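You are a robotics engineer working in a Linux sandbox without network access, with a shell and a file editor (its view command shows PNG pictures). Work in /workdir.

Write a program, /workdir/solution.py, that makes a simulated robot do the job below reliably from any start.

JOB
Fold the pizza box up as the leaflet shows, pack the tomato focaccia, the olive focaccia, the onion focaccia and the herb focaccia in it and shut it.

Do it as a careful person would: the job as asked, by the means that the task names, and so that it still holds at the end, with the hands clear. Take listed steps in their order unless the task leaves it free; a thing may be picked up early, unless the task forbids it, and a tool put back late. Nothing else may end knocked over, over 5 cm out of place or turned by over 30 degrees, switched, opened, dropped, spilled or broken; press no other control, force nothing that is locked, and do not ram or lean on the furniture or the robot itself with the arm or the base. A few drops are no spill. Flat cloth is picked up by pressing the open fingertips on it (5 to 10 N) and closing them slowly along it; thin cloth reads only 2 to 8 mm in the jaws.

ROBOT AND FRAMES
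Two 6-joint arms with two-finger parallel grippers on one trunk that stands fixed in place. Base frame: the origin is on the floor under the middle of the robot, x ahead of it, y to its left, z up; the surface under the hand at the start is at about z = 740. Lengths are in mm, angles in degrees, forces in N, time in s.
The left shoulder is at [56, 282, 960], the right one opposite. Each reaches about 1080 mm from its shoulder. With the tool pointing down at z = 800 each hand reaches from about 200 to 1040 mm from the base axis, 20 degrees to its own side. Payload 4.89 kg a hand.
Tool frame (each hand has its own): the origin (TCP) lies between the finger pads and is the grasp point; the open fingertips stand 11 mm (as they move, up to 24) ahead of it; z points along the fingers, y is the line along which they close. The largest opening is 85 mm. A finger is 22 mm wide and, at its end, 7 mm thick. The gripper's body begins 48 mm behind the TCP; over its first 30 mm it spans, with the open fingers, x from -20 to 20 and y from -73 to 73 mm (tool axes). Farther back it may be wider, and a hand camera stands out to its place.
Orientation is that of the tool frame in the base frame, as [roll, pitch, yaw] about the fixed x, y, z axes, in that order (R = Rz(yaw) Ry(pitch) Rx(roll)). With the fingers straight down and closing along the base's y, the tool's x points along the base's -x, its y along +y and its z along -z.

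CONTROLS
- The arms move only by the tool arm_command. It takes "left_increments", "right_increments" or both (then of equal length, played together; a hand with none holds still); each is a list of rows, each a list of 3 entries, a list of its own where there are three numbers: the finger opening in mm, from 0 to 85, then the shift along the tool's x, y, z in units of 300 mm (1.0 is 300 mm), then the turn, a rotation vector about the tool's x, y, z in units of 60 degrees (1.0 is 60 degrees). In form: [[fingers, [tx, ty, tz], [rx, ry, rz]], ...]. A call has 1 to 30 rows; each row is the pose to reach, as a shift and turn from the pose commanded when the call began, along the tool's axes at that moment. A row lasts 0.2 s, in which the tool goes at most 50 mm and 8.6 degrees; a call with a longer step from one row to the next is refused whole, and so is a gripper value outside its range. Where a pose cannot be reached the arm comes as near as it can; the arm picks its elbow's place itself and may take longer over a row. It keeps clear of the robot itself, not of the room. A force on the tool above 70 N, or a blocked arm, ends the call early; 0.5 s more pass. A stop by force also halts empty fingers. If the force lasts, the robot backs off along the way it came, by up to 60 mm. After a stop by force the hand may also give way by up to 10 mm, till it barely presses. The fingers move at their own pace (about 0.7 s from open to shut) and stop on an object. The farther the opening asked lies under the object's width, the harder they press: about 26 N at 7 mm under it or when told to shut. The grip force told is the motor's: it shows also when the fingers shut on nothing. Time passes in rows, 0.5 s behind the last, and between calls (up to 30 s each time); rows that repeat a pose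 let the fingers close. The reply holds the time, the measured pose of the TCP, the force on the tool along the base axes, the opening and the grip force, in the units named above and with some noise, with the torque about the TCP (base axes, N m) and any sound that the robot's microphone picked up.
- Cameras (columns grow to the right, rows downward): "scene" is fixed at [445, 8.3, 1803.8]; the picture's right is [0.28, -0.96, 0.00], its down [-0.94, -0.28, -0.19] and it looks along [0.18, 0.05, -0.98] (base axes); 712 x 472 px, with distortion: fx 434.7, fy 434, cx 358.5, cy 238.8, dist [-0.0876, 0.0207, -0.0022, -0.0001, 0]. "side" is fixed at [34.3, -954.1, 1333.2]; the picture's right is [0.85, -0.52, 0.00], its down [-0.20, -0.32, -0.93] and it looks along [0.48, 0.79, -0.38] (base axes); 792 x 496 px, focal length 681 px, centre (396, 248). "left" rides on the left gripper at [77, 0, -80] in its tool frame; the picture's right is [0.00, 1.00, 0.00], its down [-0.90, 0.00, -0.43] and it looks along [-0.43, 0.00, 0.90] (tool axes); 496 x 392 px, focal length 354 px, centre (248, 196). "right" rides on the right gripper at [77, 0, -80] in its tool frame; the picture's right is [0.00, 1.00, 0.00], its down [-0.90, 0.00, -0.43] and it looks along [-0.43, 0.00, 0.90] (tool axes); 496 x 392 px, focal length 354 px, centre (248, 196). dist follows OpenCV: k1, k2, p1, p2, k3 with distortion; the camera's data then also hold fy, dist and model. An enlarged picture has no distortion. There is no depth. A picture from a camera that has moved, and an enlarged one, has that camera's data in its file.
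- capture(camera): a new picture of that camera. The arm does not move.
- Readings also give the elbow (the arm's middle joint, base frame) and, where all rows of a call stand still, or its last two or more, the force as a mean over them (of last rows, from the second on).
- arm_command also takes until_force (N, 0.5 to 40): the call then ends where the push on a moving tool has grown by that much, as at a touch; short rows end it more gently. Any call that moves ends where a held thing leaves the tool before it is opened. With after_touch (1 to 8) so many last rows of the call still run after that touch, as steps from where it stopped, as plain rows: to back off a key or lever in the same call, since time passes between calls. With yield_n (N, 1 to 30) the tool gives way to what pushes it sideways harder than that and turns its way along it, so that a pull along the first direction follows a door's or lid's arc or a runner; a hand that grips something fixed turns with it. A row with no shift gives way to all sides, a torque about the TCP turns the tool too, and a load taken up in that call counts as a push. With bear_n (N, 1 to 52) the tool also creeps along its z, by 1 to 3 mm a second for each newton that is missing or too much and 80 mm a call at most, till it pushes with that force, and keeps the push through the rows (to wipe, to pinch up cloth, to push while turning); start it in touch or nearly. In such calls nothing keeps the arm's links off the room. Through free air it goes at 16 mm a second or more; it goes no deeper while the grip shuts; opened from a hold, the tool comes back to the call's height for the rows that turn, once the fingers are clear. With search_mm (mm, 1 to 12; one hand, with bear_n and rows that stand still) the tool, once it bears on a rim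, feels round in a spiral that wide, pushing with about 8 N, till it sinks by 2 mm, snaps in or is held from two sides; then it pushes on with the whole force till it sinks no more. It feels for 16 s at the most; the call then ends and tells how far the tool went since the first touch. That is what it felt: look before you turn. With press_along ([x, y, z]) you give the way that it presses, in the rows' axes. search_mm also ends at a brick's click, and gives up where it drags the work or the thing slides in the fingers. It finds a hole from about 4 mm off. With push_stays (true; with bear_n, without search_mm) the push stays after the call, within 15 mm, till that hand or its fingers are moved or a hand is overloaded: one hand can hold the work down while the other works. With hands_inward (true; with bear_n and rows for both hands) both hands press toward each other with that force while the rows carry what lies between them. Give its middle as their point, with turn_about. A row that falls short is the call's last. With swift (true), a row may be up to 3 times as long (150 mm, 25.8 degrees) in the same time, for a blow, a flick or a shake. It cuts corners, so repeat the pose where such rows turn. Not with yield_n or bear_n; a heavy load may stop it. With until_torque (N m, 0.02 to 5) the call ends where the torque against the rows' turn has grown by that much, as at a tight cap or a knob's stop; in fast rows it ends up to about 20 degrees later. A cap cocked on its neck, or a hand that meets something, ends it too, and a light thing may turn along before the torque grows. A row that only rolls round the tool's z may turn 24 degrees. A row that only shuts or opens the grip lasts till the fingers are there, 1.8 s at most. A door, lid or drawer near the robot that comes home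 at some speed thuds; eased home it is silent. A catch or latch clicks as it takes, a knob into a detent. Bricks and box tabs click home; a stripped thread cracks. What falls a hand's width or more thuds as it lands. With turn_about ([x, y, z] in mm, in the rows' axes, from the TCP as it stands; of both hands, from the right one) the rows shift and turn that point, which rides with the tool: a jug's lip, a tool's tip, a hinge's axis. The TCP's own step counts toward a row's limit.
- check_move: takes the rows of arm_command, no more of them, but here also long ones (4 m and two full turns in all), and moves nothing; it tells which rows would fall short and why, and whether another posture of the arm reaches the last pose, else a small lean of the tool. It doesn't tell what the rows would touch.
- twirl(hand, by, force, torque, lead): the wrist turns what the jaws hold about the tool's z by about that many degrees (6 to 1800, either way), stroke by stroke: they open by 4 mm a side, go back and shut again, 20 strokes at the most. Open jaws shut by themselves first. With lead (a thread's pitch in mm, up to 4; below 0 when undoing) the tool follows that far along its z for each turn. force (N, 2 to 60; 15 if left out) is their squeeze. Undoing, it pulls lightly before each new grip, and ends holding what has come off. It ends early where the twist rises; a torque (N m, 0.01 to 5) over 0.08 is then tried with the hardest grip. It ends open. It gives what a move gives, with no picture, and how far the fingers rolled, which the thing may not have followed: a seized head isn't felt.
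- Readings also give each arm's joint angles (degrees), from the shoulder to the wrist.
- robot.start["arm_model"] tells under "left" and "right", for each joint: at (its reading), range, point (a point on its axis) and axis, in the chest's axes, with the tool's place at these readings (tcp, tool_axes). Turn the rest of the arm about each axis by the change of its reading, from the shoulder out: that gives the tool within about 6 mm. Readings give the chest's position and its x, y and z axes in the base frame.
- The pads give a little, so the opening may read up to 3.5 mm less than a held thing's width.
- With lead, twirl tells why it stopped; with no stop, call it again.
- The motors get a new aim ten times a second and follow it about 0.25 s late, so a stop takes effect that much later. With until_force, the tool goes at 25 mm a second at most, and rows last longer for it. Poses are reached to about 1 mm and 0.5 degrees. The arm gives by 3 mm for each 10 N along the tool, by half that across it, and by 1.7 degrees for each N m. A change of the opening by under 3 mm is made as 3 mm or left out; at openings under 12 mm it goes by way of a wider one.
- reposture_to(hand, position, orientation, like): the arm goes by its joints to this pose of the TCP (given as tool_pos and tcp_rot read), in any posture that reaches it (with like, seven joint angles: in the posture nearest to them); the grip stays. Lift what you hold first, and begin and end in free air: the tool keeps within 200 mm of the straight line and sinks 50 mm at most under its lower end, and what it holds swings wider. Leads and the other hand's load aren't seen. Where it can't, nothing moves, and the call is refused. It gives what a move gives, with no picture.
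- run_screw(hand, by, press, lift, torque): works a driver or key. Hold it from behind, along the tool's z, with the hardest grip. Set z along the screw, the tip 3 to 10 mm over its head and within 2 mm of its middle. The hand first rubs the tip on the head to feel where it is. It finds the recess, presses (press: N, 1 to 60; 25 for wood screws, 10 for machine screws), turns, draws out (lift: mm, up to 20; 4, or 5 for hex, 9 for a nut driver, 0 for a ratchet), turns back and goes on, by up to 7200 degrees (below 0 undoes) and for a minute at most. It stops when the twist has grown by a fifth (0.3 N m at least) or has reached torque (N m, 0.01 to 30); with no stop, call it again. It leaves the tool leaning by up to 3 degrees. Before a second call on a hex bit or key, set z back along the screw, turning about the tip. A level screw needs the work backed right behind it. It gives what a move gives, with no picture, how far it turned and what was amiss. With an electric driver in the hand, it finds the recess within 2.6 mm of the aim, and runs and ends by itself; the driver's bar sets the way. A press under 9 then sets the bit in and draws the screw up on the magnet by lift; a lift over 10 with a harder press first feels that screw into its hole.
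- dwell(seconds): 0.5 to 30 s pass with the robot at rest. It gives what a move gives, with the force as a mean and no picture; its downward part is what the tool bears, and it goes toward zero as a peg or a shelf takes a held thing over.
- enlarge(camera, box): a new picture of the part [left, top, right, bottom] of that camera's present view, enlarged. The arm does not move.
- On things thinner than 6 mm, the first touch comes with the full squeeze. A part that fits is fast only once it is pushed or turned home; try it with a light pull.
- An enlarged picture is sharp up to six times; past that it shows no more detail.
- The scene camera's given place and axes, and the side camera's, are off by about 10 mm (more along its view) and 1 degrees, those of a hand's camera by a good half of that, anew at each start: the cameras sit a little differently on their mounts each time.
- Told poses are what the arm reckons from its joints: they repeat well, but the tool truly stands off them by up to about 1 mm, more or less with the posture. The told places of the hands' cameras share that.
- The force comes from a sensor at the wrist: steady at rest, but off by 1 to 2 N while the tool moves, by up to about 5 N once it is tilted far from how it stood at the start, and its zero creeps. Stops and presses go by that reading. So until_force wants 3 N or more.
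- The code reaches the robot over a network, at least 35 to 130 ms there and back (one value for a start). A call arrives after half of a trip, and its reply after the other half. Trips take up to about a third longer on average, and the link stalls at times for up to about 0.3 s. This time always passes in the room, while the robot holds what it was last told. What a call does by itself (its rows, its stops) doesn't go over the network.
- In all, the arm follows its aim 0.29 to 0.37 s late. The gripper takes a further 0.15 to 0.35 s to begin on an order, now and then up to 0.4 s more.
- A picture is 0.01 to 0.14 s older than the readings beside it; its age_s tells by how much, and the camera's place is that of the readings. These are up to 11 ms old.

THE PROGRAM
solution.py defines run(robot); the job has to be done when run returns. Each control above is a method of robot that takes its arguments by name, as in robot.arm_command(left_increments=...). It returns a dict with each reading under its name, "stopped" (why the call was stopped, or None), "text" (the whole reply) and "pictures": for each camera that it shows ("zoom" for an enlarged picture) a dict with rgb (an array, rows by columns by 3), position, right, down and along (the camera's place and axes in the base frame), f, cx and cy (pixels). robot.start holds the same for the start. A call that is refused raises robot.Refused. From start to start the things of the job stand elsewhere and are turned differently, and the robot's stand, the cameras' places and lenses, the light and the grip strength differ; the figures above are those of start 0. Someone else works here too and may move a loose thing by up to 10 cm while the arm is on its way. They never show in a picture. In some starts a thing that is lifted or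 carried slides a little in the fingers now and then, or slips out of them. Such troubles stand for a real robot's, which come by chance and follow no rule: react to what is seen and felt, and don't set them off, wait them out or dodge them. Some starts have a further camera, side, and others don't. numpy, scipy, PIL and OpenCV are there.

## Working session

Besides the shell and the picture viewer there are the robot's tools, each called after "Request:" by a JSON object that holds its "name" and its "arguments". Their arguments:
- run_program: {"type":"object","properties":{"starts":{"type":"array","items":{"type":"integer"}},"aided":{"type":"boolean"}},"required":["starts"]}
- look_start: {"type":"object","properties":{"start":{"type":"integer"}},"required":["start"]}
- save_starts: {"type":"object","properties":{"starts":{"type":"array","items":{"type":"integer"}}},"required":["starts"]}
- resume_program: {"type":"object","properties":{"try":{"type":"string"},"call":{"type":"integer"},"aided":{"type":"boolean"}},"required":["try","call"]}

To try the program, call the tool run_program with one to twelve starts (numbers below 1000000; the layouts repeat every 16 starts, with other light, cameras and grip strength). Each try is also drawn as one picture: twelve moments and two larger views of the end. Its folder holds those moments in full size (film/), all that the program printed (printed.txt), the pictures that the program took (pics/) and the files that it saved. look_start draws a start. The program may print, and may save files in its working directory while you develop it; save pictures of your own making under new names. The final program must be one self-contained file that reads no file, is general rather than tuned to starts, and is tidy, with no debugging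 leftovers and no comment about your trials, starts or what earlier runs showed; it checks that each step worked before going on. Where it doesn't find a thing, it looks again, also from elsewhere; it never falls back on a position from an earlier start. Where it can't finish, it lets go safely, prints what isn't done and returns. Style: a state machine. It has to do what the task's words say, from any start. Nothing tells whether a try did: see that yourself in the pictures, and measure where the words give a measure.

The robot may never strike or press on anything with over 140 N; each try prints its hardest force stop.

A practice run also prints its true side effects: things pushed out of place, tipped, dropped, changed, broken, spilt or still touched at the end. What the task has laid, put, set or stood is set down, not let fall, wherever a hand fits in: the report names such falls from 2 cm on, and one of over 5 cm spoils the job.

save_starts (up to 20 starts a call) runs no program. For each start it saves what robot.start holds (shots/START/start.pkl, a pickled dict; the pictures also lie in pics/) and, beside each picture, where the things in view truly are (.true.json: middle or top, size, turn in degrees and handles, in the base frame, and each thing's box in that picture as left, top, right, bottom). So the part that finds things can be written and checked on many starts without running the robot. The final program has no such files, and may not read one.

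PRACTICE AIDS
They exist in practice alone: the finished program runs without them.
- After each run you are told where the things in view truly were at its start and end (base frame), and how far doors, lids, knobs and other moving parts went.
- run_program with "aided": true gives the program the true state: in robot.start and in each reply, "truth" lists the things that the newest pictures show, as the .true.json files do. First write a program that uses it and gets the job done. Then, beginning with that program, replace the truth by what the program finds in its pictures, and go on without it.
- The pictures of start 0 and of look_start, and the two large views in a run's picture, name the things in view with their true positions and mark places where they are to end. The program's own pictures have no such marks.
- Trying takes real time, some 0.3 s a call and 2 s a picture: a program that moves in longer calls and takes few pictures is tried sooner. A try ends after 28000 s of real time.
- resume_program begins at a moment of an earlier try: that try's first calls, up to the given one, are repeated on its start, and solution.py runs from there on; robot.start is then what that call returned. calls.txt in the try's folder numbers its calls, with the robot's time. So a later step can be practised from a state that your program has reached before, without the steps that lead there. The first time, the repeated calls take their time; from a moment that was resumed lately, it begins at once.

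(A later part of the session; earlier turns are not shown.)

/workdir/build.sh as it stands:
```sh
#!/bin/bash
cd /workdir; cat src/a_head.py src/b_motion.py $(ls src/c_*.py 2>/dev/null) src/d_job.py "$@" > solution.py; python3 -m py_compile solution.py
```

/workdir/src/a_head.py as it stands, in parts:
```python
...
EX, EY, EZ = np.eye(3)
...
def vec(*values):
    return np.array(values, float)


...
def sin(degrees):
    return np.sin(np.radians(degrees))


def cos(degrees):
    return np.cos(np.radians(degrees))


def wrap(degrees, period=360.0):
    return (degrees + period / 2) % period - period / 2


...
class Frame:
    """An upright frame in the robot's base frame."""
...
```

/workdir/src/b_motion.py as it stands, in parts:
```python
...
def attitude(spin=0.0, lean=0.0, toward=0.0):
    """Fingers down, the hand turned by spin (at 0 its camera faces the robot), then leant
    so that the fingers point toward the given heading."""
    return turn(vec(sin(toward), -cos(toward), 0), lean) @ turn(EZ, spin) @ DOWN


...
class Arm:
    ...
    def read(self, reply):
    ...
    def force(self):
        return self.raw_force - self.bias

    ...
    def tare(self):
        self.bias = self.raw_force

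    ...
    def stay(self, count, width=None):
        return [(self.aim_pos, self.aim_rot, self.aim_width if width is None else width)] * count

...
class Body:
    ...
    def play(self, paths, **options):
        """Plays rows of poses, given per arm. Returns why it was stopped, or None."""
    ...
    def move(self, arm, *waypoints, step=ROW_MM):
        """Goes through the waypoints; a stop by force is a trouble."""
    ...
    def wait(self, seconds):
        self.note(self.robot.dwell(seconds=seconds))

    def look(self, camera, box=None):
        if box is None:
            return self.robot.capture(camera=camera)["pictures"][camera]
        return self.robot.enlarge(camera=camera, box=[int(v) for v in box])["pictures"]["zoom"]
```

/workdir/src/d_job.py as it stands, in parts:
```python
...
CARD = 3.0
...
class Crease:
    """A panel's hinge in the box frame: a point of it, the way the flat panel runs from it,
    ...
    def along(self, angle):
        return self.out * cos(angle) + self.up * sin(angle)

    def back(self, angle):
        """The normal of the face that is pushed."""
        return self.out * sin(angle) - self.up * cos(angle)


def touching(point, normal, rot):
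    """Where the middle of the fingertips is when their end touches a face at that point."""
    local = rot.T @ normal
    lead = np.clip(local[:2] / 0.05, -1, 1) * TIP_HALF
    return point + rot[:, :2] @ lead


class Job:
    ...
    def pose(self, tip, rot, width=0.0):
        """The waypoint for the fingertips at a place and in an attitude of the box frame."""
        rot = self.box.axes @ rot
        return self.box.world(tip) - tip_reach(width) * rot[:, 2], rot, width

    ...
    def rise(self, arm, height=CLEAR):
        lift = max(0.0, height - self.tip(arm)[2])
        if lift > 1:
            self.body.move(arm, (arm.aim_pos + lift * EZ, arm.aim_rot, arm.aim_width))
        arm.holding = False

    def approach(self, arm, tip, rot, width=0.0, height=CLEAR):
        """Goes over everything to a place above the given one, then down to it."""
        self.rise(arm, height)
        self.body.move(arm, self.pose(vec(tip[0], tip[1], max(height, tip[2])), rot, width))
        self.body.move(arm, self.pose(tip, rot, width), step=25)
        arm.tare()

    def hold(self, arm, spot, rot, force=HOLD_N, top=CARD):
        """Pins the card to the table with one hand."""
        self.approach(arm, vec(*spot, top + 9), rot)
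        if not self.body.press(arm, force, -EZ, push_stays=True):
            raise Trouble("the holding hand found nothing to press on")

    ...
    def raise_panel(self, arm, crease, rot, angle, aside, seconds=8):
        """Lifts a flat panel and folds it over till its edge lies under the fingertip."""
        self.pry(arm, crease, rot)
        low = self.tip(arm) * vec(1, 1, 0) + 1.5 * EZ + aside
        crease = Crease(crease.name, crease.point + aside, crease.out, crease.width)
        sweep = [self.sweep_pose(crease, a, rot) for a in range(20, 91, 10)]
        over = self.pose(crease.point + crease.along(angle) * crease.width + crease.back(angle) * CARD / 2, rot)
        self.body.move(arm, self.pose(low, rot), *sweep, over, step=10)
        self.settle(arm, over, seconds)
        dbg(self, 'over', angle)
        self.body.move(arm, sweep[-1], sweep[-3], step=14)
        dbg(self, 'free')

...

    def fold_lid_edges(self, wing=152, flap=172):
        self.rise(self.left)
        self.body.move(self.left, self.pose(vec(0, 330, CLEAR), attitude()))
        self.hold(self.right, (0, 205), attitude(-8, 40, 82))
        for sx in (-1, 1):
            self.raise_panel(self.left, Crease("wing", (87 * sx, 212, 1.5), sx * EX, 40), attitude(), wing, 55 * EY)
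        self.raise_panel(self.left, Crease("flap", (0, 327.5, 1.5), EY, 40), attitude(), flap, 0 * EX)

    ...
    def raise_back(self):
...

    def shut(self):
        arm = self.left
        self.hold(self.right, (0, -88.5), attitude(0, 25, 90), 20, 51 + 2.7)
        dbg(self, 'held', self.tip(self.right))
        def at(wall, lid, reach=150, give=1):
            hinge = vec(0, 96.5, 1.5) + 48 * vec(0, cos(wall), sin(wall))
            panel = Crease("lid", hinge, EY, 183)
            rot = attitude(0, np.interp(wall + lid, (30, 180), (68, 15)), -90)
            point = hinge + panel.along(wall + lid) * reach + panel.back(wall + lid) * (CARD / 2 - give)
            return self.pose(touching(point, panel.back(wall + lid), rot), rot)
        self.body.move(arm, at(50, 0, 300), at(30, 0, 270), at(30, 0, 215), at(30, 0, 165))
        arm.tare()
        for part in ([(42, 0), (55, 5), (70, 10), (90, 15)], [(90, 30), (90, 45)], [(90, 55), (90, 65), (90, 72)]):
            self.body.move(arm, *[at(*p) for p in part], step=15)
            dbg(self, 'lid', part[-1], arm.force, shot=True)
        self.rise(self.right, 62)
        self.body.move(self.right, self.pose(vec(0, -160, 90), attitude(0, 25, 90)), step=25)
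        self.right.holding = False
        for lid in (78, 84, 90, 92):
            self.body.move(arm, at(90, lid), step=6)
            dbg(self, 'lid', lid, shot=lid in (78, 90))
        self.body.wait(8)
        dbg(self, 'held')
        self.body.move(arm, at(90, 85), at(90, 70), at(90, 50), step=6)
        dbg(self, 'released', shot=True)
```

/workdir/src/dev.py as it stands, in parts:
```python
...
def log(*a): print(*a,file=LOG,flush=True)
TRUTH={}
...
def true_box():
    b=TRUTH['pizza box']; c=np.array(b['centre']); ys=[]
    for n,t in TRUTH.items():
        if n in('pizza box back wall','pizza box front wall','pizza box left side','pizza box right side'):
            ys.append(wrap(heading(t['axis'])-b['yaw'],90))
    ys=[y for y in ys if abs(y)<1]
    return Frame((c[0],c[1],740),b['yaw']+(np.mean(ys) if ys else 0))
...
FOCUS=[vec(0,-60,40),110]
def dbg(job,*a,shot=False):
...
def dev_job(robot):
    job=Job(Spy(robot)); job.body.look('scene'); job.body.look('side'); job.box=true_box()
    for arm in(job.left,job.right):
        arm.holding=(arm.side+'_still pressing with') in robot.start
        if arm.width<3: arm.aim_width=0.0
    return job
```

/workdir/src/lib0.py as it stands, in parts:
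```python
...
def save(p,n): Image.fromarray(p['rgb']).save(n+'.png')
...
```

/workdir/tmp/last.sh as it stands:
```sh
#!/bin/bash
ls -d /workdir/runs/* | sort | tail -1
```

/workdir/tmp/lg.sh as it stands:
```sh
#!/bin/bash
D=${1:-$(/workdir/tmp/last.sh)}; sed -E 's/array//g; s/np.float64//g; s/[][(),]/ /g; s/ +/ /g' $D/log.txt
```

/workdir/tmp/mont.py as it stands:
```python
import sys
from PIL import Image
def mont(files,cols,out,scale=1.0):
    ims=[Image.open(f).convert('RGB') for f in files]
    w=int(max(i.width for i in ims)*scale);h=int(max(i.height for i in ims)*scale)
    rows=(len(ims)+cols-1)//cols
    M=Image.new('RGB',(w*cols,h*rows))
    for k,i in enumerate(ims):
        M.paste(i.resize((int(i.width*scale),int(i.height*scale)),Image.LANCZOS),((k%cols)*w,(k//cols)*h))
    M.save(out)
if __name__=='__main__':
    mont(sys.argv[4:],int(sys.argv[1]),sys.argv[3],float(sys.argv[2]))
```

Request:
{"name": "resume_program", "arguments": {"try": "025_start0", "call": 319, "aided": true}}

```text
start 0: the program ran to its end; ended at 467 s after 77 calls; force stops 0; side effects: pizza carton lid is still touched; picture: runs/028_start0/film.png
truly, at the start (base frame, mm): pizza box middle [623.0, 130.0, 741.0], turned -4.0 degrees; tomato focaccia middle [816.0, -169.0, 760.0], turned 113.0 degrees; pizza box inside top [624.0, 132.0, 743.0], turned -4.0 degrees; olive focaccia middle [744.0, -205.0, 760.0], turned 107.0 degrees; onion focaccia middle [666.0, -225.0, 760.0], turned 113.0 degrees; herb focaccia middle [594.0, -261.0, 760.0], turned 107.0 degrees; pizza box right back ear middle [746.0, 243.0, 741.0], turned to 0.0 degrees (shut 90.0, open 0.0); pizza box back wall middle [631.0, 251.0, 741.0], turned to -0.0 degrees (shut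 90.0, open 0.0); pizza box right lid wing middle [744.0, 362.0, 741.0], turned to 0.0 degrees (shut 90.0, open 0.0); pizza box lid middle [638.0, 366.0, 741.0], turned to 0.0 degrees (shut 90.0, open 0.0); pizza box right side middle [739.0, 123.0, 741.0], turned to 0.0 degrees (shut 90.0, open 0.0); pizza box left back ear middle [516.0, 257.0, 741.0], turned to 0.0 degrees (shut 90.0, open 0.0); pizza box left lid wing middle [533.0, 376.0, 741.0], turned to 0.0 degrees (shut 90.0, open 0.0); pizza box lid flap middle [645.0, 477.0, 741.0], turned to 0.0 degrees (shut 90.0, open 0.0); pizza box left side middle [508.0, 137.0, 741.0], turned to 0.0 degrees (shut 90.0, open 0.0); pizza box right front ear middle [731.0, 1.0, 741.0], turned to -0.0 degrees (shut 90.0, open 0.0)
truly, at the end (base frame, mm): pizza box middle [594.0, 133.0, 742.0], turned -2.0 degrees; tomato focaccia middle [816.0, -169.0, 760.0], turned 113.0 degrees; pizza box inside top [594.0, 134.0, 743.0], turned -2.0 degrees; olive focaccia middle [744.0, -205.0, 760.0], turned 107.0 degrees; onion focaccia middle [666.0, -225.0, 760.0], turned 113.0 degrees; herb focaccia middle [594.0, -261.0, 760.0], turned 107.0 degrees; pizza box lid flap middle [592.0, 84.0, 885.0], turned to 102.0 degrees (shut 90.0, open 0.0); pizza box lid middle [596.0, 165.0, 846.0], turned to 60.9 degrees (shut 90.0, open 0.0); pizza box wall top middle [590.0, 39.0, 790.0], turned to 88.4 degrees (shut 90.0, open 0.0); pizza box front wall middle [590.0, 36.0, 766.0], turned to 89.4 degrees (shut 90.0, open 0.0); pizza box right lid wing middle [682.0, 147.0, 833.0], turned to 90.0 degrees (shut 90.0, open 0.0); pizza box left lid wing middle [508.0, 154.0, 833.0], turned to 89.2 degrees (shut 90.0, open 0.0); pizza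 box right side middle [686.0, 129.0, 766.0], turned to 89.4 degrees (shut 90.0, open 0.0); pizza box left side middle [503.0, 136.0, 766.0], turned to 89.4 degrees (shut 90.0, open 0.0); pizza box back wall middle [599.0, 233.0, 765.0], turned to 80.8 degrees (shut 90.0, open 0.0); pizza box right back ear middle [663.0, 223.0, 766.0], turned to 88.9 degrees (shut 90.0, open 0.0)
truly, parts that move: pizza box right back ear turns from 90 (shut) to 0 (open) degrees: 0 at the start, 0 to 90 on the way, 88.9 at the end; pizza box back wall turns from 90 (shut) to 0 (open) degrees: -0 at the start, -0.1 to 90.5 on the way, 80.8 at the end; pizza box right lid wing turns from 90 (shut) to 0 (open) degrees: 0 at the start, 0 to 90.1 on the way, 90 at the end; pizza box lid turns from 90 (shut) to 0 (open) degrees: 0 at the start, -0.9 to 91.5 on the way, 60.9 at the end; pizza box right side turns from 90 (shut) to 0 (open) degrees: 0 at the start, 0 to 89.4 on the way, 89.4 at the end; pizza box left back ear turns from 90 (shut) to 0 (open) degrees: 0 at the start, 0 to 89.4 on the way, 88.5 at the end; pizza box left lid wing turns from 90 (shut) to 0 (open) degrees: 0 at the start, 0 to 89.8 on the way, 89.2 at the end; pizza box lid flap turns from 90 (shut) to 0 (open) degrees: 0 at the start, 0 to 106.2 on the way, 102 at the end
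```

```bash
cd /workdir && tmp/lg.sh | cut -c1-200; D=$(tmp/last.sh); tail -1 $D/calls.txt;  python3 tmp/mont.py 4 0.45 tmp/m1.png $D/shot*.png
```

```text
#11 gripped 3.3 20.8 | fW=90 nW=90 fB=87 nB=88 FL=102 fS=89 nS=89 WT=88 FW=89 | L -86.9 263.7 14.7 F 1.8 -0.4 -0.2 | box 0. 0. 0.0 shot 0
#15 arc 60 0 -1.5 1.5 -2.7 | LID=6 BW=55 | | box 0. 0. 0.0 shot 1
#19 arc 90 0 -2.4 0.3 0.1 | BW=85 fB=89 nB=89 | | box 0. 0. 0.0 shot 2
#23 arc 92 2 -2.8 -0.1 2.5 | LID=7 BW=88 | | box 0. 0. 0.0 shot 3
#27 held | | | box 0. 0. 0.0
#32 free | LID=-1 BW=35 fB=87 nB=88 | | box 1. 0. 0.0 shot 4
#39 held -0.2 -88.1 51.3 | FW=90 | | box -1. -0. 0.0
#43 lid 90 15 -0.9 1.4 -1.2 | LID=14 BW=90 fB=90 | | box -1. -1. 0.0 shot 5
#47 lid 90 45 -1. 1. -0.5 | LID=44 | | box -1. -1. 0.0 shot 6
#51 lid 90 72 -2. 1.3 0.6 | LID=72 FL=106 | L -0.5 -52.1 99.7 F -2.1 1.2 0.6 | box -1. -1. 0.0 shot 7
#57 lid 78 | LID=78 FL=102 FW=89 | L 0.3 -56.2 83. F -2.1 -0.3 -0.4 R 0.4 -159.7 90.3 F -0. 0.5 -0.6 | box -1. -1. 0.0 shot 8
#61 lid 84 | LID=84 | L 0.5 -58.9 67.8 F -2.2 -0.9 0.2 R 0.4 -159.7 90.4 F -0.1 0.8 -1. | box -1. -1. 0.0
#64 lid 90 | LID=90 | L 0.4 -59.9 51.9 F -2.1 -1. -0.4 R 0.4 -159.7 90.4 F -0.4 0.4 -0.6 | box -1. -1. 0.0 shot 9
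#68 lid 92 | LID=91 | L 0.1 -59.9 46.7 F -2. -0.9 0.1 R 0.4 -159.7 90.4 F -0.3 0.3 -0.7 | box -1. -1. 0.0
#71 held | | L 0.1 -59.9 46.5 F -2.2 -1. -0.4 R 0.4 -159.7 90.4 F -0.3 0.6 -0.5 | box -1. -1. 0.0
#74 released | LID=61 BW=81 fB=89 | R 0.4 -159.7 90.4 F -0. 0.5 -0.9 | box -1. -0. 0.0 shot 10
396 466.9 s capture
```

View /workdir/tmp/m1.png

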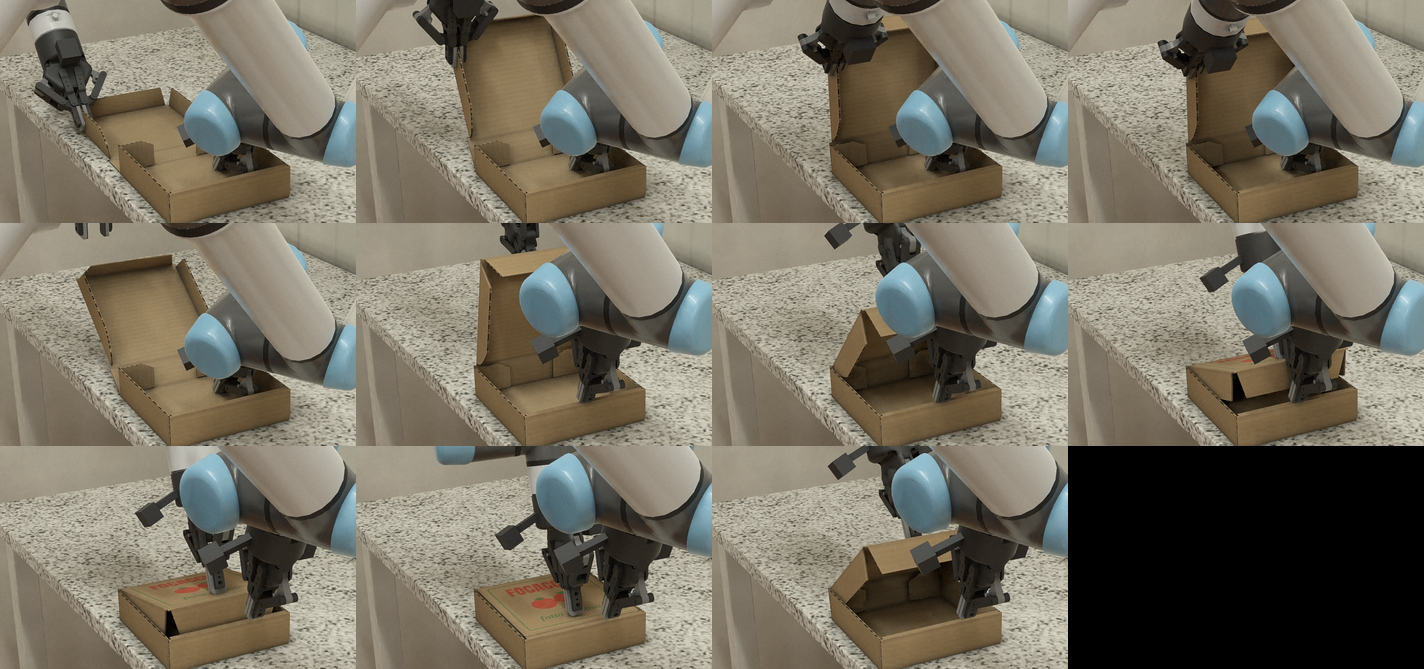

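```bash
cd /workdir && cat > src/x.py <<'E'
def run(robot):
    job=dev_job(robot); b=job.body; FOCUS[:]=[vec(0,0,50),120]; arm=job.left
    try:
        b.wait(0.5); arm.tare()
        p,R=arm.aim_pos,arm.aim_rot
        for dz in(2,4,7,10,14,18):
            b.move(arm,(p-dz*EZ,R,0),step=3); dbg(job,'press',dz)
            if arm.force[2]>42: break
        dbg(job,'in',shot=True)
        b.move(arm,(p+6*EZ,R,0),step=5); dbg(job,'off')
        b.move(arm,(p+vec(0,30,110),R,0),step=10); dbg(job,'off',shot=True)
    except Trouble as e: log('TROUBLE',e)
E
./build.sh src/dev.py src/x.py
```

```text
(no output)
```

Request:
{"name": "resume_program", "arguments": {"try": "028_start0", "call": 390, "aided": true}}

```text
start 0: the program ran to its end; ended at 476 s after 33 calls; force stops 0; side effects: pizza carton lid is still touched; picture: runs/029_start0/film.png
truly, at the start (base frame, mm): pizza box middle [623.0, 130.0, 741.0], turned -4.0 degrees; tomato focaccia middle [816.0, -169.0, 760.0], turned 113.0 degrees; pizza box inside top [624.0, 132.0, 743.0], turned -4.0 degrees; olive focaccia middle [744.0, -205.0, 760.0], turned 107.0 degrees; onion focaccia middle [666.0, -225.0, 760.0], turned 113.0 degrees; herb focaccia middle [594.0, -261.0, 760.0], turned 107.0 degrees; pizza box right back ear middle [746.0, 243.0, 741.0], turned to 0.0 degrees (shut 90.0, open 0.0); pizza box back wall middle [631.0, 251.0, 741.0], turned to -0.0 degrees (shut 90.0, open 0.0); pizza box right lid wing middle [744.0, 362.0, 741.0], turned to 0.0 degrees (shut 90.0, open 0.0); pizza box lid middle [638.0, 366.0, 741.0], turned to 0.0 degrees (shut 90.0, open 0.0); pizza box right side middle [739.0, 123.0, 741.0], turned to 0.0 degrees (shut 90.0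, open 0.0); pizza box left back ear middle [516.0, 257.0, 741.0], turned to 0.0 degrees (shut 90.0, open 0.0); pizza box left lid wing middle [533.0, 376.0, 741.0], turned to 0.0 degrees (shut 90.0, open 0.0); pizza box lid flap middle [645.0, 477.0, 741.0], turned to 0.0 degrees (shut 90.0, open 0.0); pizza box left side middle [508.0, 137.0, 741.0], turned to 0.0 degrees (shut 90.0, open 0.0); pizza box right front ear middle [731.0, 1.0, 741.0], turned to -0.0 degrees (shut 90.0, open 0.0)
truly, at the end (base frame, mm): pizza box middle [595.0, 132.0, 742.0], turned -2.0 degrees; tomato focaccia middle [816.0, -169.0, 760.0], turned 113.0 degrees; pizza box inside top [595.0, 134.0, 743.0], turned -2.0 degrees; olive focaccia middle [744.0, -205.0, 760.0], turned 107.0 degrees; onion focaccia middle [666.0, -225.0, 760.0], turned 113.0 degrees; herb focaccia middle [594.0, -261.0, 760.0], turned 107.0 degrees; pizza box lid flap middle [592.0, 84.0, 883.0], turned to 102.0 degrees (shut 90.0, open 0.0); pizza box lid middle [596.0, 164.0, 845.0], turned to 61.1 degrees (shut 90.0, open 0.0); pizza box wall top middle [591.0, 39.0, 790.0], turned to 88.4 degrees (shut 90.0, open 0.0); pizza box front wall middle [590.0, 36.0, 766.0], turned to 89.4 degrees (shut 90.0, open 0.0); pizza box left lid wing middle [508.0, 154.0, 832.0], turned to 89.2 degrees (shut 90.0, open 0.0); pizza box right lid wing middle [682.0, 146.0, 832.0], turned to 90.0 degrees (shut 90.0, open 0.0); pizza box left side middle [503.0, 136.0, 766.0], turned to 89.4 degrees (shut 90.0, open 0.0); pizza box right side middle [686.0, 129.0, 766.0], turned to 89.4 degrees (shut 90.0, open 0.0); pizza box back wall middle [599.0, 233.0, 765.0], turned to 81.1 degrees (shut 90.0, open 0.0); pizza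 box left back ear middle [534.0, 229.0, 766.0], turned to 88.9 degrees (shut 90.0, open 0.0)
truly, parts that move: pizza box right back ear turns from 90 (shut) to 0 (open) degrees: 0 at the start, 0 to 90 on the way, 90 at the end; pizza box back wall turns from 90 (shut) to 0 (open) degrees: -0 at the start, -0.1 to 90.5 on the way, 81.1 at the end; pizza box right lid wing turns from 90 (shut) to 0 (open) degrees: 0 at the start, 0 to 90.1 on the way, 90 at the end; pizza box lid turns from 90 (shut) to 0 (open) degrees: 0 at the start, -0.9 to 91.9 on the way, 61.1 at the end; pizza box right side turns from 90 (shut) to 0 (open) degrees: 0 at the start, 0 to 89.4 on the way, 89.4 at the end; pizza box left back ear turns from 90 (shut) to 0 (open) degrees: 0 at the start, 0 to 89.4 on the way, 88.9 at the end; pizza box left lid wing turns from 90 (shut) to 0 (open) degrees: 0 at the start, 0 to 89.8 on the way, 89.2 at the end; pizza box lid flap turns from 90 (shut) to 0 (open) degrees: 0 at the start, 0 to 106.2 on the way, 102 at the end
```

```bash
cd /workdir && tmp/lg.sh | cut -c1-200; D=$(tmp/last.sh); tail -1 $D/calls.txt
```

```text
#6 press 2 | WT=88 FL=102 LID=92 FW=89 fW=90 nW=89 fS=89 nS=89 BW=90 fB=90 | L 1.1 -58.6 45.4 F -0.4 -0.1 1.6 R 1.6 -158.5 90.4 F -0. 0.2 -0.6 | box 0. 0. 0.0
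#9 press 4 | | L 1.2 -58.6 44.9 F -1.4 0. 5.7 R 1.5 -158.5 90.5 F -0. 0.4 -0.3 | box 0. 0. 0.0
#12 press 7 | | L 1.2 -58.7 44.4 F -3.8 0.7 13.2 R 1.4 -158.5 90.6 F -0.1 0.5 -0.5 | box 0. 0. 0.0
#15 press 10 | | L 1.2 -58.7 44.1 F -4.4 1.1 17.8 R 1.3 -158.5 90.6 F 0.1 0.3 -0.1 | box 0. 0. 0.0
#18 press 14 | | L 1.2 -58.7 43.9 F -6.7 1.4 27.2 R 1.2 -158.5 90.8 F -0. 0.2 -0.6 | box 0. 0. 0.0
#21 press 18 | FL=103 | L 1.2 -58.7 43.9 F -9.2 2. 36.5 R 0.9 -158.7 90.8 F -0.3 0.4 -0.4 | box 0. 0. 0.0
#23 in | | L 1.2 -58.7 43.9 F -9.2 2. 36.5 R 0.9 -158.7 90.8 F -0.3 0.4 -0.4 | box 1. 0. 0.0 shot 0
#27 off | FL=102 LID=90 | L 1.3 -58.6 51.9 F -0.6 0.3 -0.8 R 1.4 -158.6 90.4 F -0.1 0.2 -0.2 | box 1. 0. 0.0
#30 off | LID=61 BW=81 nB=89 | R 1.4 -158.6 90.3 F -0.4 0.1 -0.5 | box 1. 0. 0.0 shot 1
423 476.2 s capture
```

```bash
cd /workdir && python3 - <<'E'
s=open('/workdir/src/d_job.py').read()
s=s.replace("""        over = self.pose(crease.point + crease.along(angle) * crease.width + crease.back(angle) * CARD / 2, rot)
""","""        if angle > 125:
            over = self.pose(crease.point + crease.along(angle) * crease.width + crease.back(angle) * CARD / 2, rot)
        else:
            over = self.pose(crease.touch(angle, crease.width - 11, rot), rot)
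""").replace("sweep[-1], sweep[-3], step=14)","sweep[-1], sweep[-3] if angle > 125 else sweep[2], step=14)")
s=s.replace('''

def touching(''','''
    def touch(self, angle, reach, rot):
        """Where the shut fingertips are when they touch the panel at that angle."""
        point = self.point + self.along(angle) * reach + self.back(angle) * CARD / 2
        return touching(point, self.back(angle), rot)


def touching(''')
s=s.replace("wing=152, flap=172","wing=156, flap=98")
i=s.index("    def shut")
s=s[:i]+'''    def lid_panel(self, wall=90):
        return Crease("lid", vec(0, 96.5, 1.5) + 48 * vec(0, cos(wall), sin(wall)), EY, 183)

    def lid_pose(self, wall, lid, reach, lean, width):
        """The left hand with its front finger on the lid's outer face."""
        panel, rot = self.lid_panel(wall), attitude(0, lean, -90)
        across, normal = vec(0, cos(lean), -sin(lean)), panel.back(wall + lid)
        point = panel.point + panel.along(wall + lid) * reach + normal * CARD / 2
        return self.pose(point + across * (width / 2 + (6.5 if across @ normal > 0 else 0)), rot, width)

    def shut(self):
        left, right = self.left, self.right
        grip = attitude(0, 40, 90)
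        self.hold(right, (0, -88), grip, 20, 51 + 4)
        self.body.move(left, self.lid_pose(50, 0, 300, 68, 0), self.lid_pose(22, 0, 270, 68, 0), self.lid_pose(22, 0, 215, 68, 0), self.lid_pose(22, 0, 165, 68, 0))
        left.tare()
        self.body.move(left, *[self.lid_pose(*p, 0) for p in [(40, 0, 160, 66), (58, 4, 140, 63), (75, 8, 120, 59), (90, 12, 100, 55)]], step=15)
        dbg(self, 'upright', shot=True)
        self.body.move(left, self.lid_pose(90, 24, 125, 52, 85))
        dbg(self, 'open')
        self.body.move(left, *[self.lid_pose(90, *p, 85) for p in [(34, 110, 46), (44, 96, 40), (52, 86, 35)]], step=12)
        dbg(self, 'half', shot=True)
        self.rise(right, 64)
        self.body.move(right, self.pose(vec(0, -150, 80), attitude(0, 30, 90)), step=25)
        right.tare()
        self.body.move(left, *[self.lid_pose(90, *p, 85) for p in [(62, 76, 29), (70, 73, 25), (74, 78, 25)]], step=6)
        dbg(self, 'low', shot=True)
        rot = attitude(0, 30, 90)
        def tuck(lid, flap, reach):
            panel = self.lid_panel()
            crease = Crease("flap", panel.point + panel.along(90 + lid) * 183, EY, 40)
            return self.pose(crease.touch(90 + lid + flap, reach, rot), rot)
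        self.body.move(right, *[tuck(74, a, 30) for a in (35, 50, 65, 80, 95, 106)], step=8)
        dbg(self, 'tucked', shot=True)
        steps = [(76, 29, 77.3), (78, 26, 76.7), (80, 22, 76.2), (81, 20, 76)]
        self.body.play({left: [self.lid_pose(90, a, r, 25, 85) for a, _, r in steps], right: [tuck(a, 106, r) for a, r, _ in steps]})
        dbg(self, 'entered', shot=True)
        self.body.move(right, self.pose(vec(0, -105, 66), rot), self.pose(vec(0, -160, 110), rot), step=15)
        dbg(self, 'left alone')
        self.body.move(left, *[self.lid_pose(90, a, 75, 25, 85) for a in (86, 90, 93)], step=4)
        dbg(self, 'down', shot=True)
        self.body.wait(8)
        self.body.move(left, (left.aim_pos + vec(0, 4, 10), left.aim_rot, 85), (left.aim_pos + vec(0, 20, 120), left.aim_rot, 85), step=10)
        for i in range(4):
            dbg(self, 'released', shot=i in (0, 3))
            self.body.wait(8)
'''
open('/workdir/src/d_job.py','w').write(s)
E
cat > src/x.py <<'E'
def run(robot):
    job=dev_job(robot); b=job.body; FOCUS[:]=[vec(0,20,80),150]; arm=job.right
    try:
        job.rise(arm); job.fold_lid_edges(); job.rise(job.left); dbg(job,'edges'); job.box=true_box()
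        job.raise_back(); job.box=true_box(); job.shut()
    except Trouble as e: log('TROUBLE',e)
E
./build.sh src/dev.py src/x.py
```

```text
(no output)
```

Request:
{"name": "resume_program", "arguments": {"try": "024_start0", "call": 251, "aided": true}}

```text
start 0: the program ran to its end; ended at 502 s after 152 calls; force stops 0; side effects: none; picture: runs/030_start0/film.png
truly, at the start (base frame, mm): pizza box middle [623.0, 130.0, 741.0], turned -4.0 degrees; tomato focaccia middle [816.0, -169.0, 760.0], turned 113.0 degrees; pizza box inside top [624.0, 132.0, 743.0], turned -4.0 degrees; olive focaccia middle [744.0, -205.0, 760.0], turned 107.0 degrees; onion focaccia middle [666.0, -225.0, 760.0], turned 113.0 degrees; herb focaccia middle [594.0, -261.0, 760.0], turned 107.0 degrees; pizza box right back ear middle [746.0, 243.0, 741.0], turned to 0.0 degrees (shut 90.0, open 0.0); pizza box back wall middle [631.0, 251.0, 741.0], turned to -0.0 degrees (shut 90.0, open 0.0); pizza box right lid wing middle [744.0, 362.0, 741.0], turned to 0.0 degrees (shut 90.0, open 0.0); pizza box lid middle [638.0, 366.0, 741.0], turned to 0.0 degrees (shut 90.0, open 0.0); pizza box right side middle [739.0, 123.0, 741.0], turned to 0.0 degrees (shut 90.0, open 0.0); pizza box left back ear middle [516.0, 257.0, 741.0], turned to 0.0 degrees (shut 90.0, open 0.0); pizza box left lid wing middle [533.0, 376.0, 741.0], turned to 0.0 degrees (shut 90.0, open 0.0); pizza box lid flap middle [645.0, 477.0, 741.0], turned to 0.0 degrees (shut 90.0, open 0.0); pizza box left side middle [508.0, 137.0, 741.0], turned to 0.0 degrees (shut 90.0, open 0.0); pizza box right front ear middle [731.0, 1.0, 741.0], turned to -0.0 degrees (shut 90.0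, open 0.0)
truly, at the end (base frame, mm): pizza box middle [594.0, 134.0, 742.0], turned -2.0 degrees; tomato focaccia middle [816.0, -169.0, 760.0], turned 113.0 degrees; pizza box inside top [594.0, 135.0, 743.0], turned -2.0 degrees; olive focaccia middle [744.0, -205.0, 760.0], turned 107.0 degrees; onion focaccia middle [666.0, -225.0, 760.0], turned 113.0 degrees; herb focaccia middle [594.0, -261.0, 760.0], turned 107.0 degrees; pizza box wall top middle [590.0, 40.0, 790.0], turned to 90.5 degrees (shut 90.0, open 0.0); pizza box front wall middle [590.0, 37.0, 766.0], turned to 89.4 degrees (shut 90.0, open 0.0); pizza box back wall middle [598.0, 231.0, 766.0], turned to 87.5 degrees (shut 90.0, open 0.0); pizza box inner wall middle [590.0, 44.0, 766.0], turned to 88.7 degrees (shut 90.0, open 0.0); pizza box lid middle [594.0, 141.0, 786.0], turned to 94.6 degrees (shut 90.0, open 0.0); pizza box lid flap middle [590.0, 49.0, 763.0], turned to 85.1 degrees (shut 90.0, open 0.0); pizza box left back ear middle [533.0, 230.0, 766.0], turned to 89.5 degrees (shut 90.0, open 0.0); pizza box right lid wing middle [680.0, 135.0, 767.0], turned to 92.1 degrees (shut 90.0, open 0.0); pizza box left lid wing middle [507.0, 142.0, 767.0], turned to 89.3 degrees (shut 90.0, open 0.0); pizza box right side middle [685.0, 130.0, 766.0], turned to 89.6 degrees (shut 90.0, open 0.0)
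truly, parts that move: pizza box right back ear turns from 90 (shut) to 0 (open) degrees: 0 at the start, 0 to 89.5 on the way, 86.7 at the end; pizza box back wall turns from 90 (shut) to 0 (open) degrees: -0 at the start, -0.1 to 90.5 on the way, 87.5 at the end; pizza box right lid wing turns from 90 (shut) to 0 (open) degrees: 0 at the start, 0 to 156 on the way, 92.1 at the end; pizza box lid turns from 90 (shut) to 0 (open) degrees: 0 at the start, -0.8 to 94.6 on the way, 94.6 at the end; pizza box right side turns from 90 (shut) to 0 (open) degrees: 0 at the start, 0 to 89.6 on the way, 89.6 at the end; pizza box left back ear turns from 90 (shut) to 0 (open) degrees: 0 at the start, 0 to 90.1 on the way, 89.5 at the end; pizza box left lid wing turns from 90 (shut) to 0 (open) degrees: 0 at the start, 0 to 154.6 on the way, 89.3 at the end; pizza box lid flap turns from 90 (shut) to 0 (open) degrees: 0 at the start, 0 to 106.8 on the way, 85.1 at the end
```

```bash
cd /workdir && tmp/lg.sh | cut -c1-200 | grep -v -e edge -e pried; D=$(tmp/last.sh); tail -1 $D/calls.txt;  python3 tmp/mont.py 4 0.45 tmp/m1.png $(ls $D/shot*.png | tail -8)
```

```text
#22 over 156 | nW=155 | L -50.5 267.1 19.5 F -1.4 -0.3 2.4 | box 2. 1.1 0.0
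#25 free | nW=92 | L -109.8 267.2 27. F -0.2 -0.2 -0.2 | box 2. 1.1 0.0
#41 over 156 | fW=156 | L 50.4 267.1 18.8 F 1.8 1.1 2.9 | box 1. 1. 0.0
#44 free | fW=93 | L 110.4 266.9 27.2 F -0.7 0.4 -0.5 | box 1. 1. 0.0
#60 over 98 | FL=107 | L -0.3 331. 30.4 F -0.2 2.5 -0.2 | box 1. 1. 0.0
#63 free | FL=62 | L -0.3 363. 15.2 F 0.1 -0.4 -0.3 | box 1. 1. 0.0
#75 gripped 2.7 20.7 | nW=90 | L -86.4 262.8 14.8 F 1.4 -0. 0.6 | box -0. 1. 0.0 shot 0
#79 arc 60 0 -0.3 -0.2 -4.9 | BW=56 LID=5 | | box 1. 1. 0.0 shot 1
#83 arc 90 0 -4. 0.2 -1.6 | BW=87 fB=89 nB=89 | | box 1. 1. 0.0 shot 2
#87 arc 92 2 -3.1 -0.3 -1.5 | BW=89 LID=6 | | box 1. 1. 0.0 shot 3
#91 held | | | box 1. 1. 0.0
#96 free | BW=36 fB=87 nB=88 LID=-1 | | box 1. 1. 0.0 shot 4
#105 upright | WT=90 IW=89 BW=90 LID=10 | | box 0. 0. 0.0 shot 5
#109 open | FW=90 nB=90 LID=23 | | box 0. 0. 0.0
#112 half | LID=51 | L -0.1 70.4 76.1 F -1.3 -0.1 1. | box 0. 0. 0.0 shot 6
#118 low | FW=89 LID=73 | L -0. 60.1 54.4 F -2.3 0.3 0.9 R -0.3 -150.4 81.2 F 0.2 0.2 -0.3 | box -0.8 -6. 0.0 shot 7
#122 tucked | BW=88 nB=89 LID=77 FL=97 | L 0.1 61.5 53.7 F -2.3 4.1 -1.3 R -0.4 -87.7 67.2 F -0.3 -4.6 0.7 | box -1.1 2. 0.0 shot 8
#126 entered | LID=82 FL=93 | L 0.6 61.7 47.5 F -1.6 3.5 6.1 R -0. -89.8 54.6 F -0.2 -2.9 -1.1 | box -1.1 2. 0.0 shot 9
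#130 left alone | BW=87 LID=84 FL=91 | L -0.1 60.5 44.9 F -1.8 0.6 1.9 R -0.1 -160. 110.7 F -0.3 0.2 -0.6 | box -1. -0. 0.0
#133 down | BW=88 LID=94 fW=92 | L 0. 59.9 29.7 F -2.2 -1.3 4. R -0.1 -159.8 110.6 F -0.2 0.1 -0.2 | box -1. -0. 0.0 shot 10
#138 released | FL=85 | R -0.1 -159.8 110.6 F -0. 0.2 -0.3 | box -1. 1. 0.0 shot 11
#142 released | | R 0. -159.8 110.6 F -0.3 0.3 -0.6 | box -1. 1. 0.0
#145 released | | R -0.1 -159.8 110.6 F -0.3 0.3 -0.6 | box -1. 1. 0.0
#148 released | | R 0. -159.8 110.6 F 0. -0.1 -0.4 | box -1. 1. 0.0 shot 12
403 501.6 s dwell
```

View /workdir/tmp/m1.png

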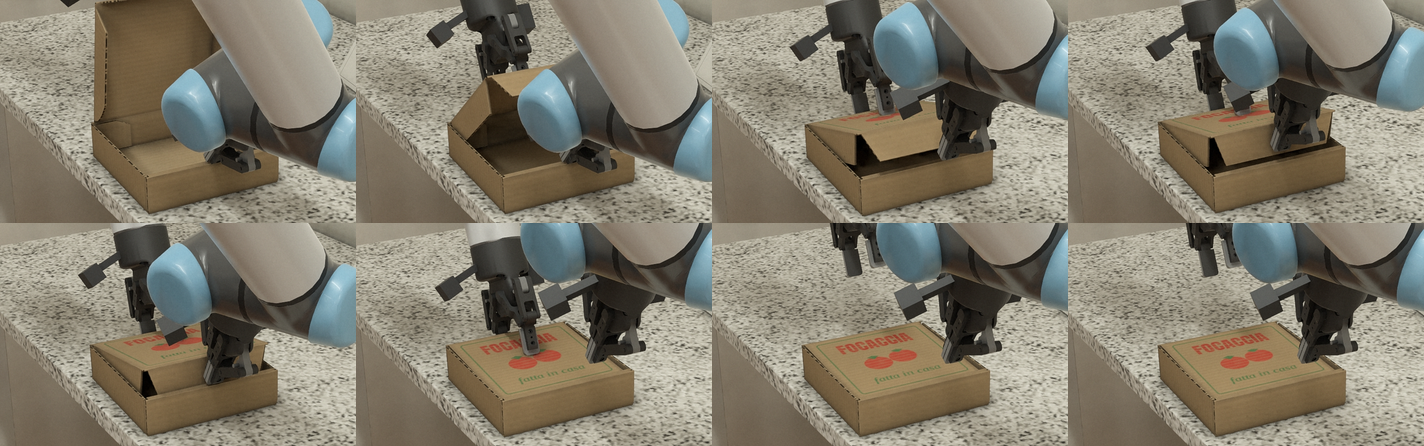

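```bash
cd /workdir && cp -r src src_bak1 && cat > src/x.py <<'E'
def run(robot):
    job=dev_job(robot); b=job.body; arm=job.right
    try:
        for name,w,lean in(('tomato',47.5,0),('olive',46.5,0),('onion',45,0),('herb',46.5,14)):
            b.look('scene'); t=TRUTH[name+' focaccia']; job.box=Frame((*t['centre'][:2],750),wrap(t['yaw'],180)); log(name,t['centre'],t['yaw'])
            R=attitude(0,lean,90); z=3+31*sin(lean)
            if name=='tomato':
                b.move(arm,job.pose(vec(0,0,170),R,62)); Image.fromarray(b.look('right')['rgb']).save('hand0.png')
            job.approach(arm,vec(0,0,z),R,62,height=70)
            b.play({arm:[job.pose(vec(0,0,z),R,52)]*3}); log('  52',arm.width,arm.grip,arm.force)
            b.play({arm:[job.pose(vec(0,0,z),R,w)]*3}); log('  ',w,arm.width,arm.grip,arm.force)
            b.move(arm,job.pose(vec(0,0,z+60),R,w),step=15); b.play({arm:arm.stay(4)}); 
            Image.fromarray(b.look('right')['rgb']).save(f'hand_{name}.png'); b.look('side'); t=TRUTH[name+' focaccia']
            log('  up',arm.width,arm.grip,arm.force,b.reply.get('right_mean force'),t['centre'],t['yaw'],t['tilt'],t['size'])
            b.move(arm,job.pose(vec(0,0,z),R,w),step=15); b.play({arm:[job.pose(vec(0,0,z),R,60)]*3}); job.rise(arm,70)
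            b.look('side'); b.look('right'); t=TRUTH[name+' focaccia']; log('  put',t['centre'],t['yaw'],t['tilt'],t['size'])
    except Trouble as e: log('TROUBLE',e)
E
./build.sh src/dev.py src/x.py
```

```text
(no output)
```

Request:
{"name": "run_program", "arguments": {"starts": [0], "aided": true}}

```text
start 0: the program ran to its end; ended at 59 s after 60 calls; force stops 0; side effects: none; picture: runs/031_start0/film.png
truly, at the start (base frame, mm): pizza box middle [623.0, 130.0, 741.0], turned -4.0 degrees; tomato focaccia middle [816.0, -169.0, 760.0], turned 113.0 degrees; pizza box inside top [624.0, 132.0, 743.0], turned -4.0 degrees; olive focaccia middle [744.0, -205.0, 760.0], turned 107.0 degrees; onion focaccia middle [666.0, -225.0, 760.0], turned 113.0 degrees; herb focaccia middle [594.0, -261.0, 760.0], turned 107.0 degrees; pizza box right back ear middle [746.0, 243.0, 741.0], turned to 0.0 degrees (shut 90.0, open 0.0); pizza box back wall middle [631.0, 251.0, 741.0], turned to -0.0 degrees (shut 90.0, open 0.0); pizza box right lid wing middle [744.0, 362.0, 741.0], turned to 0.0 degrees (shut 90.0, open 0.0); pizza box lid middle [638.0, 366.0, 741.0], turned to 0.0 degrees (shut 90.0, open 0.0); pizza box right side middle [739.0, 123.0, 741.0], turned to 0.0 degrees (shut 90.0, open 0.0); pizza box left back ear middle [516.0, 257.0, 741.0], turned to 0.0 degrees (shut 90.0, open 0.0); pizza box left lid wing middle [533.0, 376.0, 741.0], turned to 0.0 degrees (shut 90.0, open 0.0); pizza box lid flap middle [645.0, 477.0, 741.0], turned to 0.0 degrees (shut 90.0, open 0.0); pizza box left side middle [508.0, 137.0, 741.0], turned to 0.0 degrees (shut 90.0, open 0.0); pizza box right front ear middle [731.0, 1.0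, 741.0], turned to -0.0 degrees (shut 90.0, open 0.0)
truly, at the end (base frame, mm): pizza box middle [623.0, 130.0, 741.0], turned -4.0 degrees; tomato focaccia middle [817.0, -169.0, 760.0], turned 113.0 degrees; pizza box inside top [624.0, 132.0, 743.0], turned -4.0 degrees; olive focaccia middle [744.0, -205.0, 760.0], turned 107.0 degrees; onion focaccia middle [666.0, -225.0, 760.0], turned 113.0 degrees; herb focaccia middle [595.0, -260.0, 760.0], turned 107.0 degrees; focaccia board middle [705.0, -215.0, 745.0], turned 110.0 degrees; pizza box inner wall middle [612.0, -45.0, 741.0], turned to 0.0 degrees (shut 90.0, open 0.0); pizza box right back ear middle [746.0, 243.0, 741.0], turned to 0.0 degrees (shut 90.0, open 0.0); pizza box wall top middle [614.0, -18.0, 741.0], turned to -0.0 degrees (shut 90.0, open 0.0); pizza box back wall middle [631.0, 251.0, 741.0], turned to -0.0 degrees (shut 90.0, open 0.0); pizza box right lid wing middle [744.0, 362.0, 741.0], turned to 0.0 degrees (shut 90.0, open 0.0); pizza box lid middle [638.0, 366.0, 741.0], turned to 0.0 degrees (shut 90.0, open 0.0); pizza box front wall middle [616.0, 9.0, 741.0], turned to -0.0 degrees (shut 90.0, open 0.0); pizza box right side middle [739.0, 123.0, 741.0], turned to 0.0 degrees (shut 90.0, open 0.0); pizza box left front ear middle [501.0, 15.0, 741.0], turned to -0.0 degrees (shut 90.0, open 0.0)
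truly, parts that move: pizza box right back ear turns from 90 (shut) to 0 (open) degrees: 0 at the start, 0 to 0 on the way, 0 at the end; pizza box back wall turns from 90 (shut) to 0 (open) degrees: -0 at the start, -0 to -0 on the way, -0 at the end; pizza box right lid wing turns from 90 (shut) to 0 (open) degrees: 0 at the start, 0 to 0 on the way, 0 at the end; pizza box lid turns from 90 (shut) to 0 (open) degrees: 0 at the start, 0 to 0 on the way, 0 at the end; pizza box right side turns from 90 (shut) to 0 (open) degrees: 0 at the start, 0 to 0 on the way, 0 at the end; pizza box left back ear turns from 90 (shut) to 0 (open) degrees: 0 at the start, 0 to 0 on the way, 0 at the end; pizza box left lid wing turns from 90 (shut) to 0 (open) degrees: 0 at the start, 0 to 0 on the way, 0 at the end; pizza box lid flap turns from 90 (shut) to 0 (open) degrees: 0 at the start, 0 to 0 on the way, 0 at the end
```

```bash
cd /workdir && tmp/lg.sh | cut -c1-200; D=$(tmp/last.sh); python3 tmp/mont.py 3 0.9 tmp/m1.png $D/hand0.png $D/hand_tomato.png $D/hand_herb.png
```

```text
tomato 816.0 -169.0 760.0 113.0
 52 51.9 0.1 -0.5 -0.3 0.1 
 47.5 47.7 0.9 -0.3 -0.2 -0.4 
 up 47.7 0.9 -0.5 -0.1 -0.7 -0.43 0.0 -1.01 816.0 -169.0 821.0 113.0 0 68.0 48.0 21.0 
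 put 817.0 -169.0 760.0 113.0 0 68.0 48.0 21.0 
olive 744.0 -205.0 760.0 107.0
 52 52.5 0.0 -0.5 -0.1 -0.7 
 46.5 46.8 0.6 -0.3 0.1 -0.7 
 up 46.8 0.9 -0.3 -0.7 -1. 0.15 -0.11 -0.58 744.0 -205.0 820.0 107.0 0 68.0 48.0 21.0 
 put 744.0 -205.0 760.0 107.0 0 68.0 48.0 21.0 
onion 666.0 -225.0 760.0 113.0
 52 51.9 0.0 -0.1 0.1 -0.1 
 45 45.3 0.9 -0.4 -0.2 -0.5 
 up 45.6 1.1 -0.6 0.1 -0.9 -0.27 -0.19 -0.98 667.0 -225.0 820.0 113.0 0 68.0 48.0 21.0 
 put 666.0 -225.0 760.0 113.0 0 68.0 48.0 21.0 
herb 594.0 -261.0 760.0 107.0
 52 52.5 0.0 -0.2 0.1 -0.5 
 46.5 47.1 1.3 -0.5 0.1 0.3 
 up 46.8 1.0 0.1 0.3 -1.3 -0.04 0.54 -0.35 594.0 -260.0 817.0 108.0 7 68.0 48.0 21.0 
 put 595.0 -260.0 760.0 107.0 0 68.0 48.0 21.0 
```

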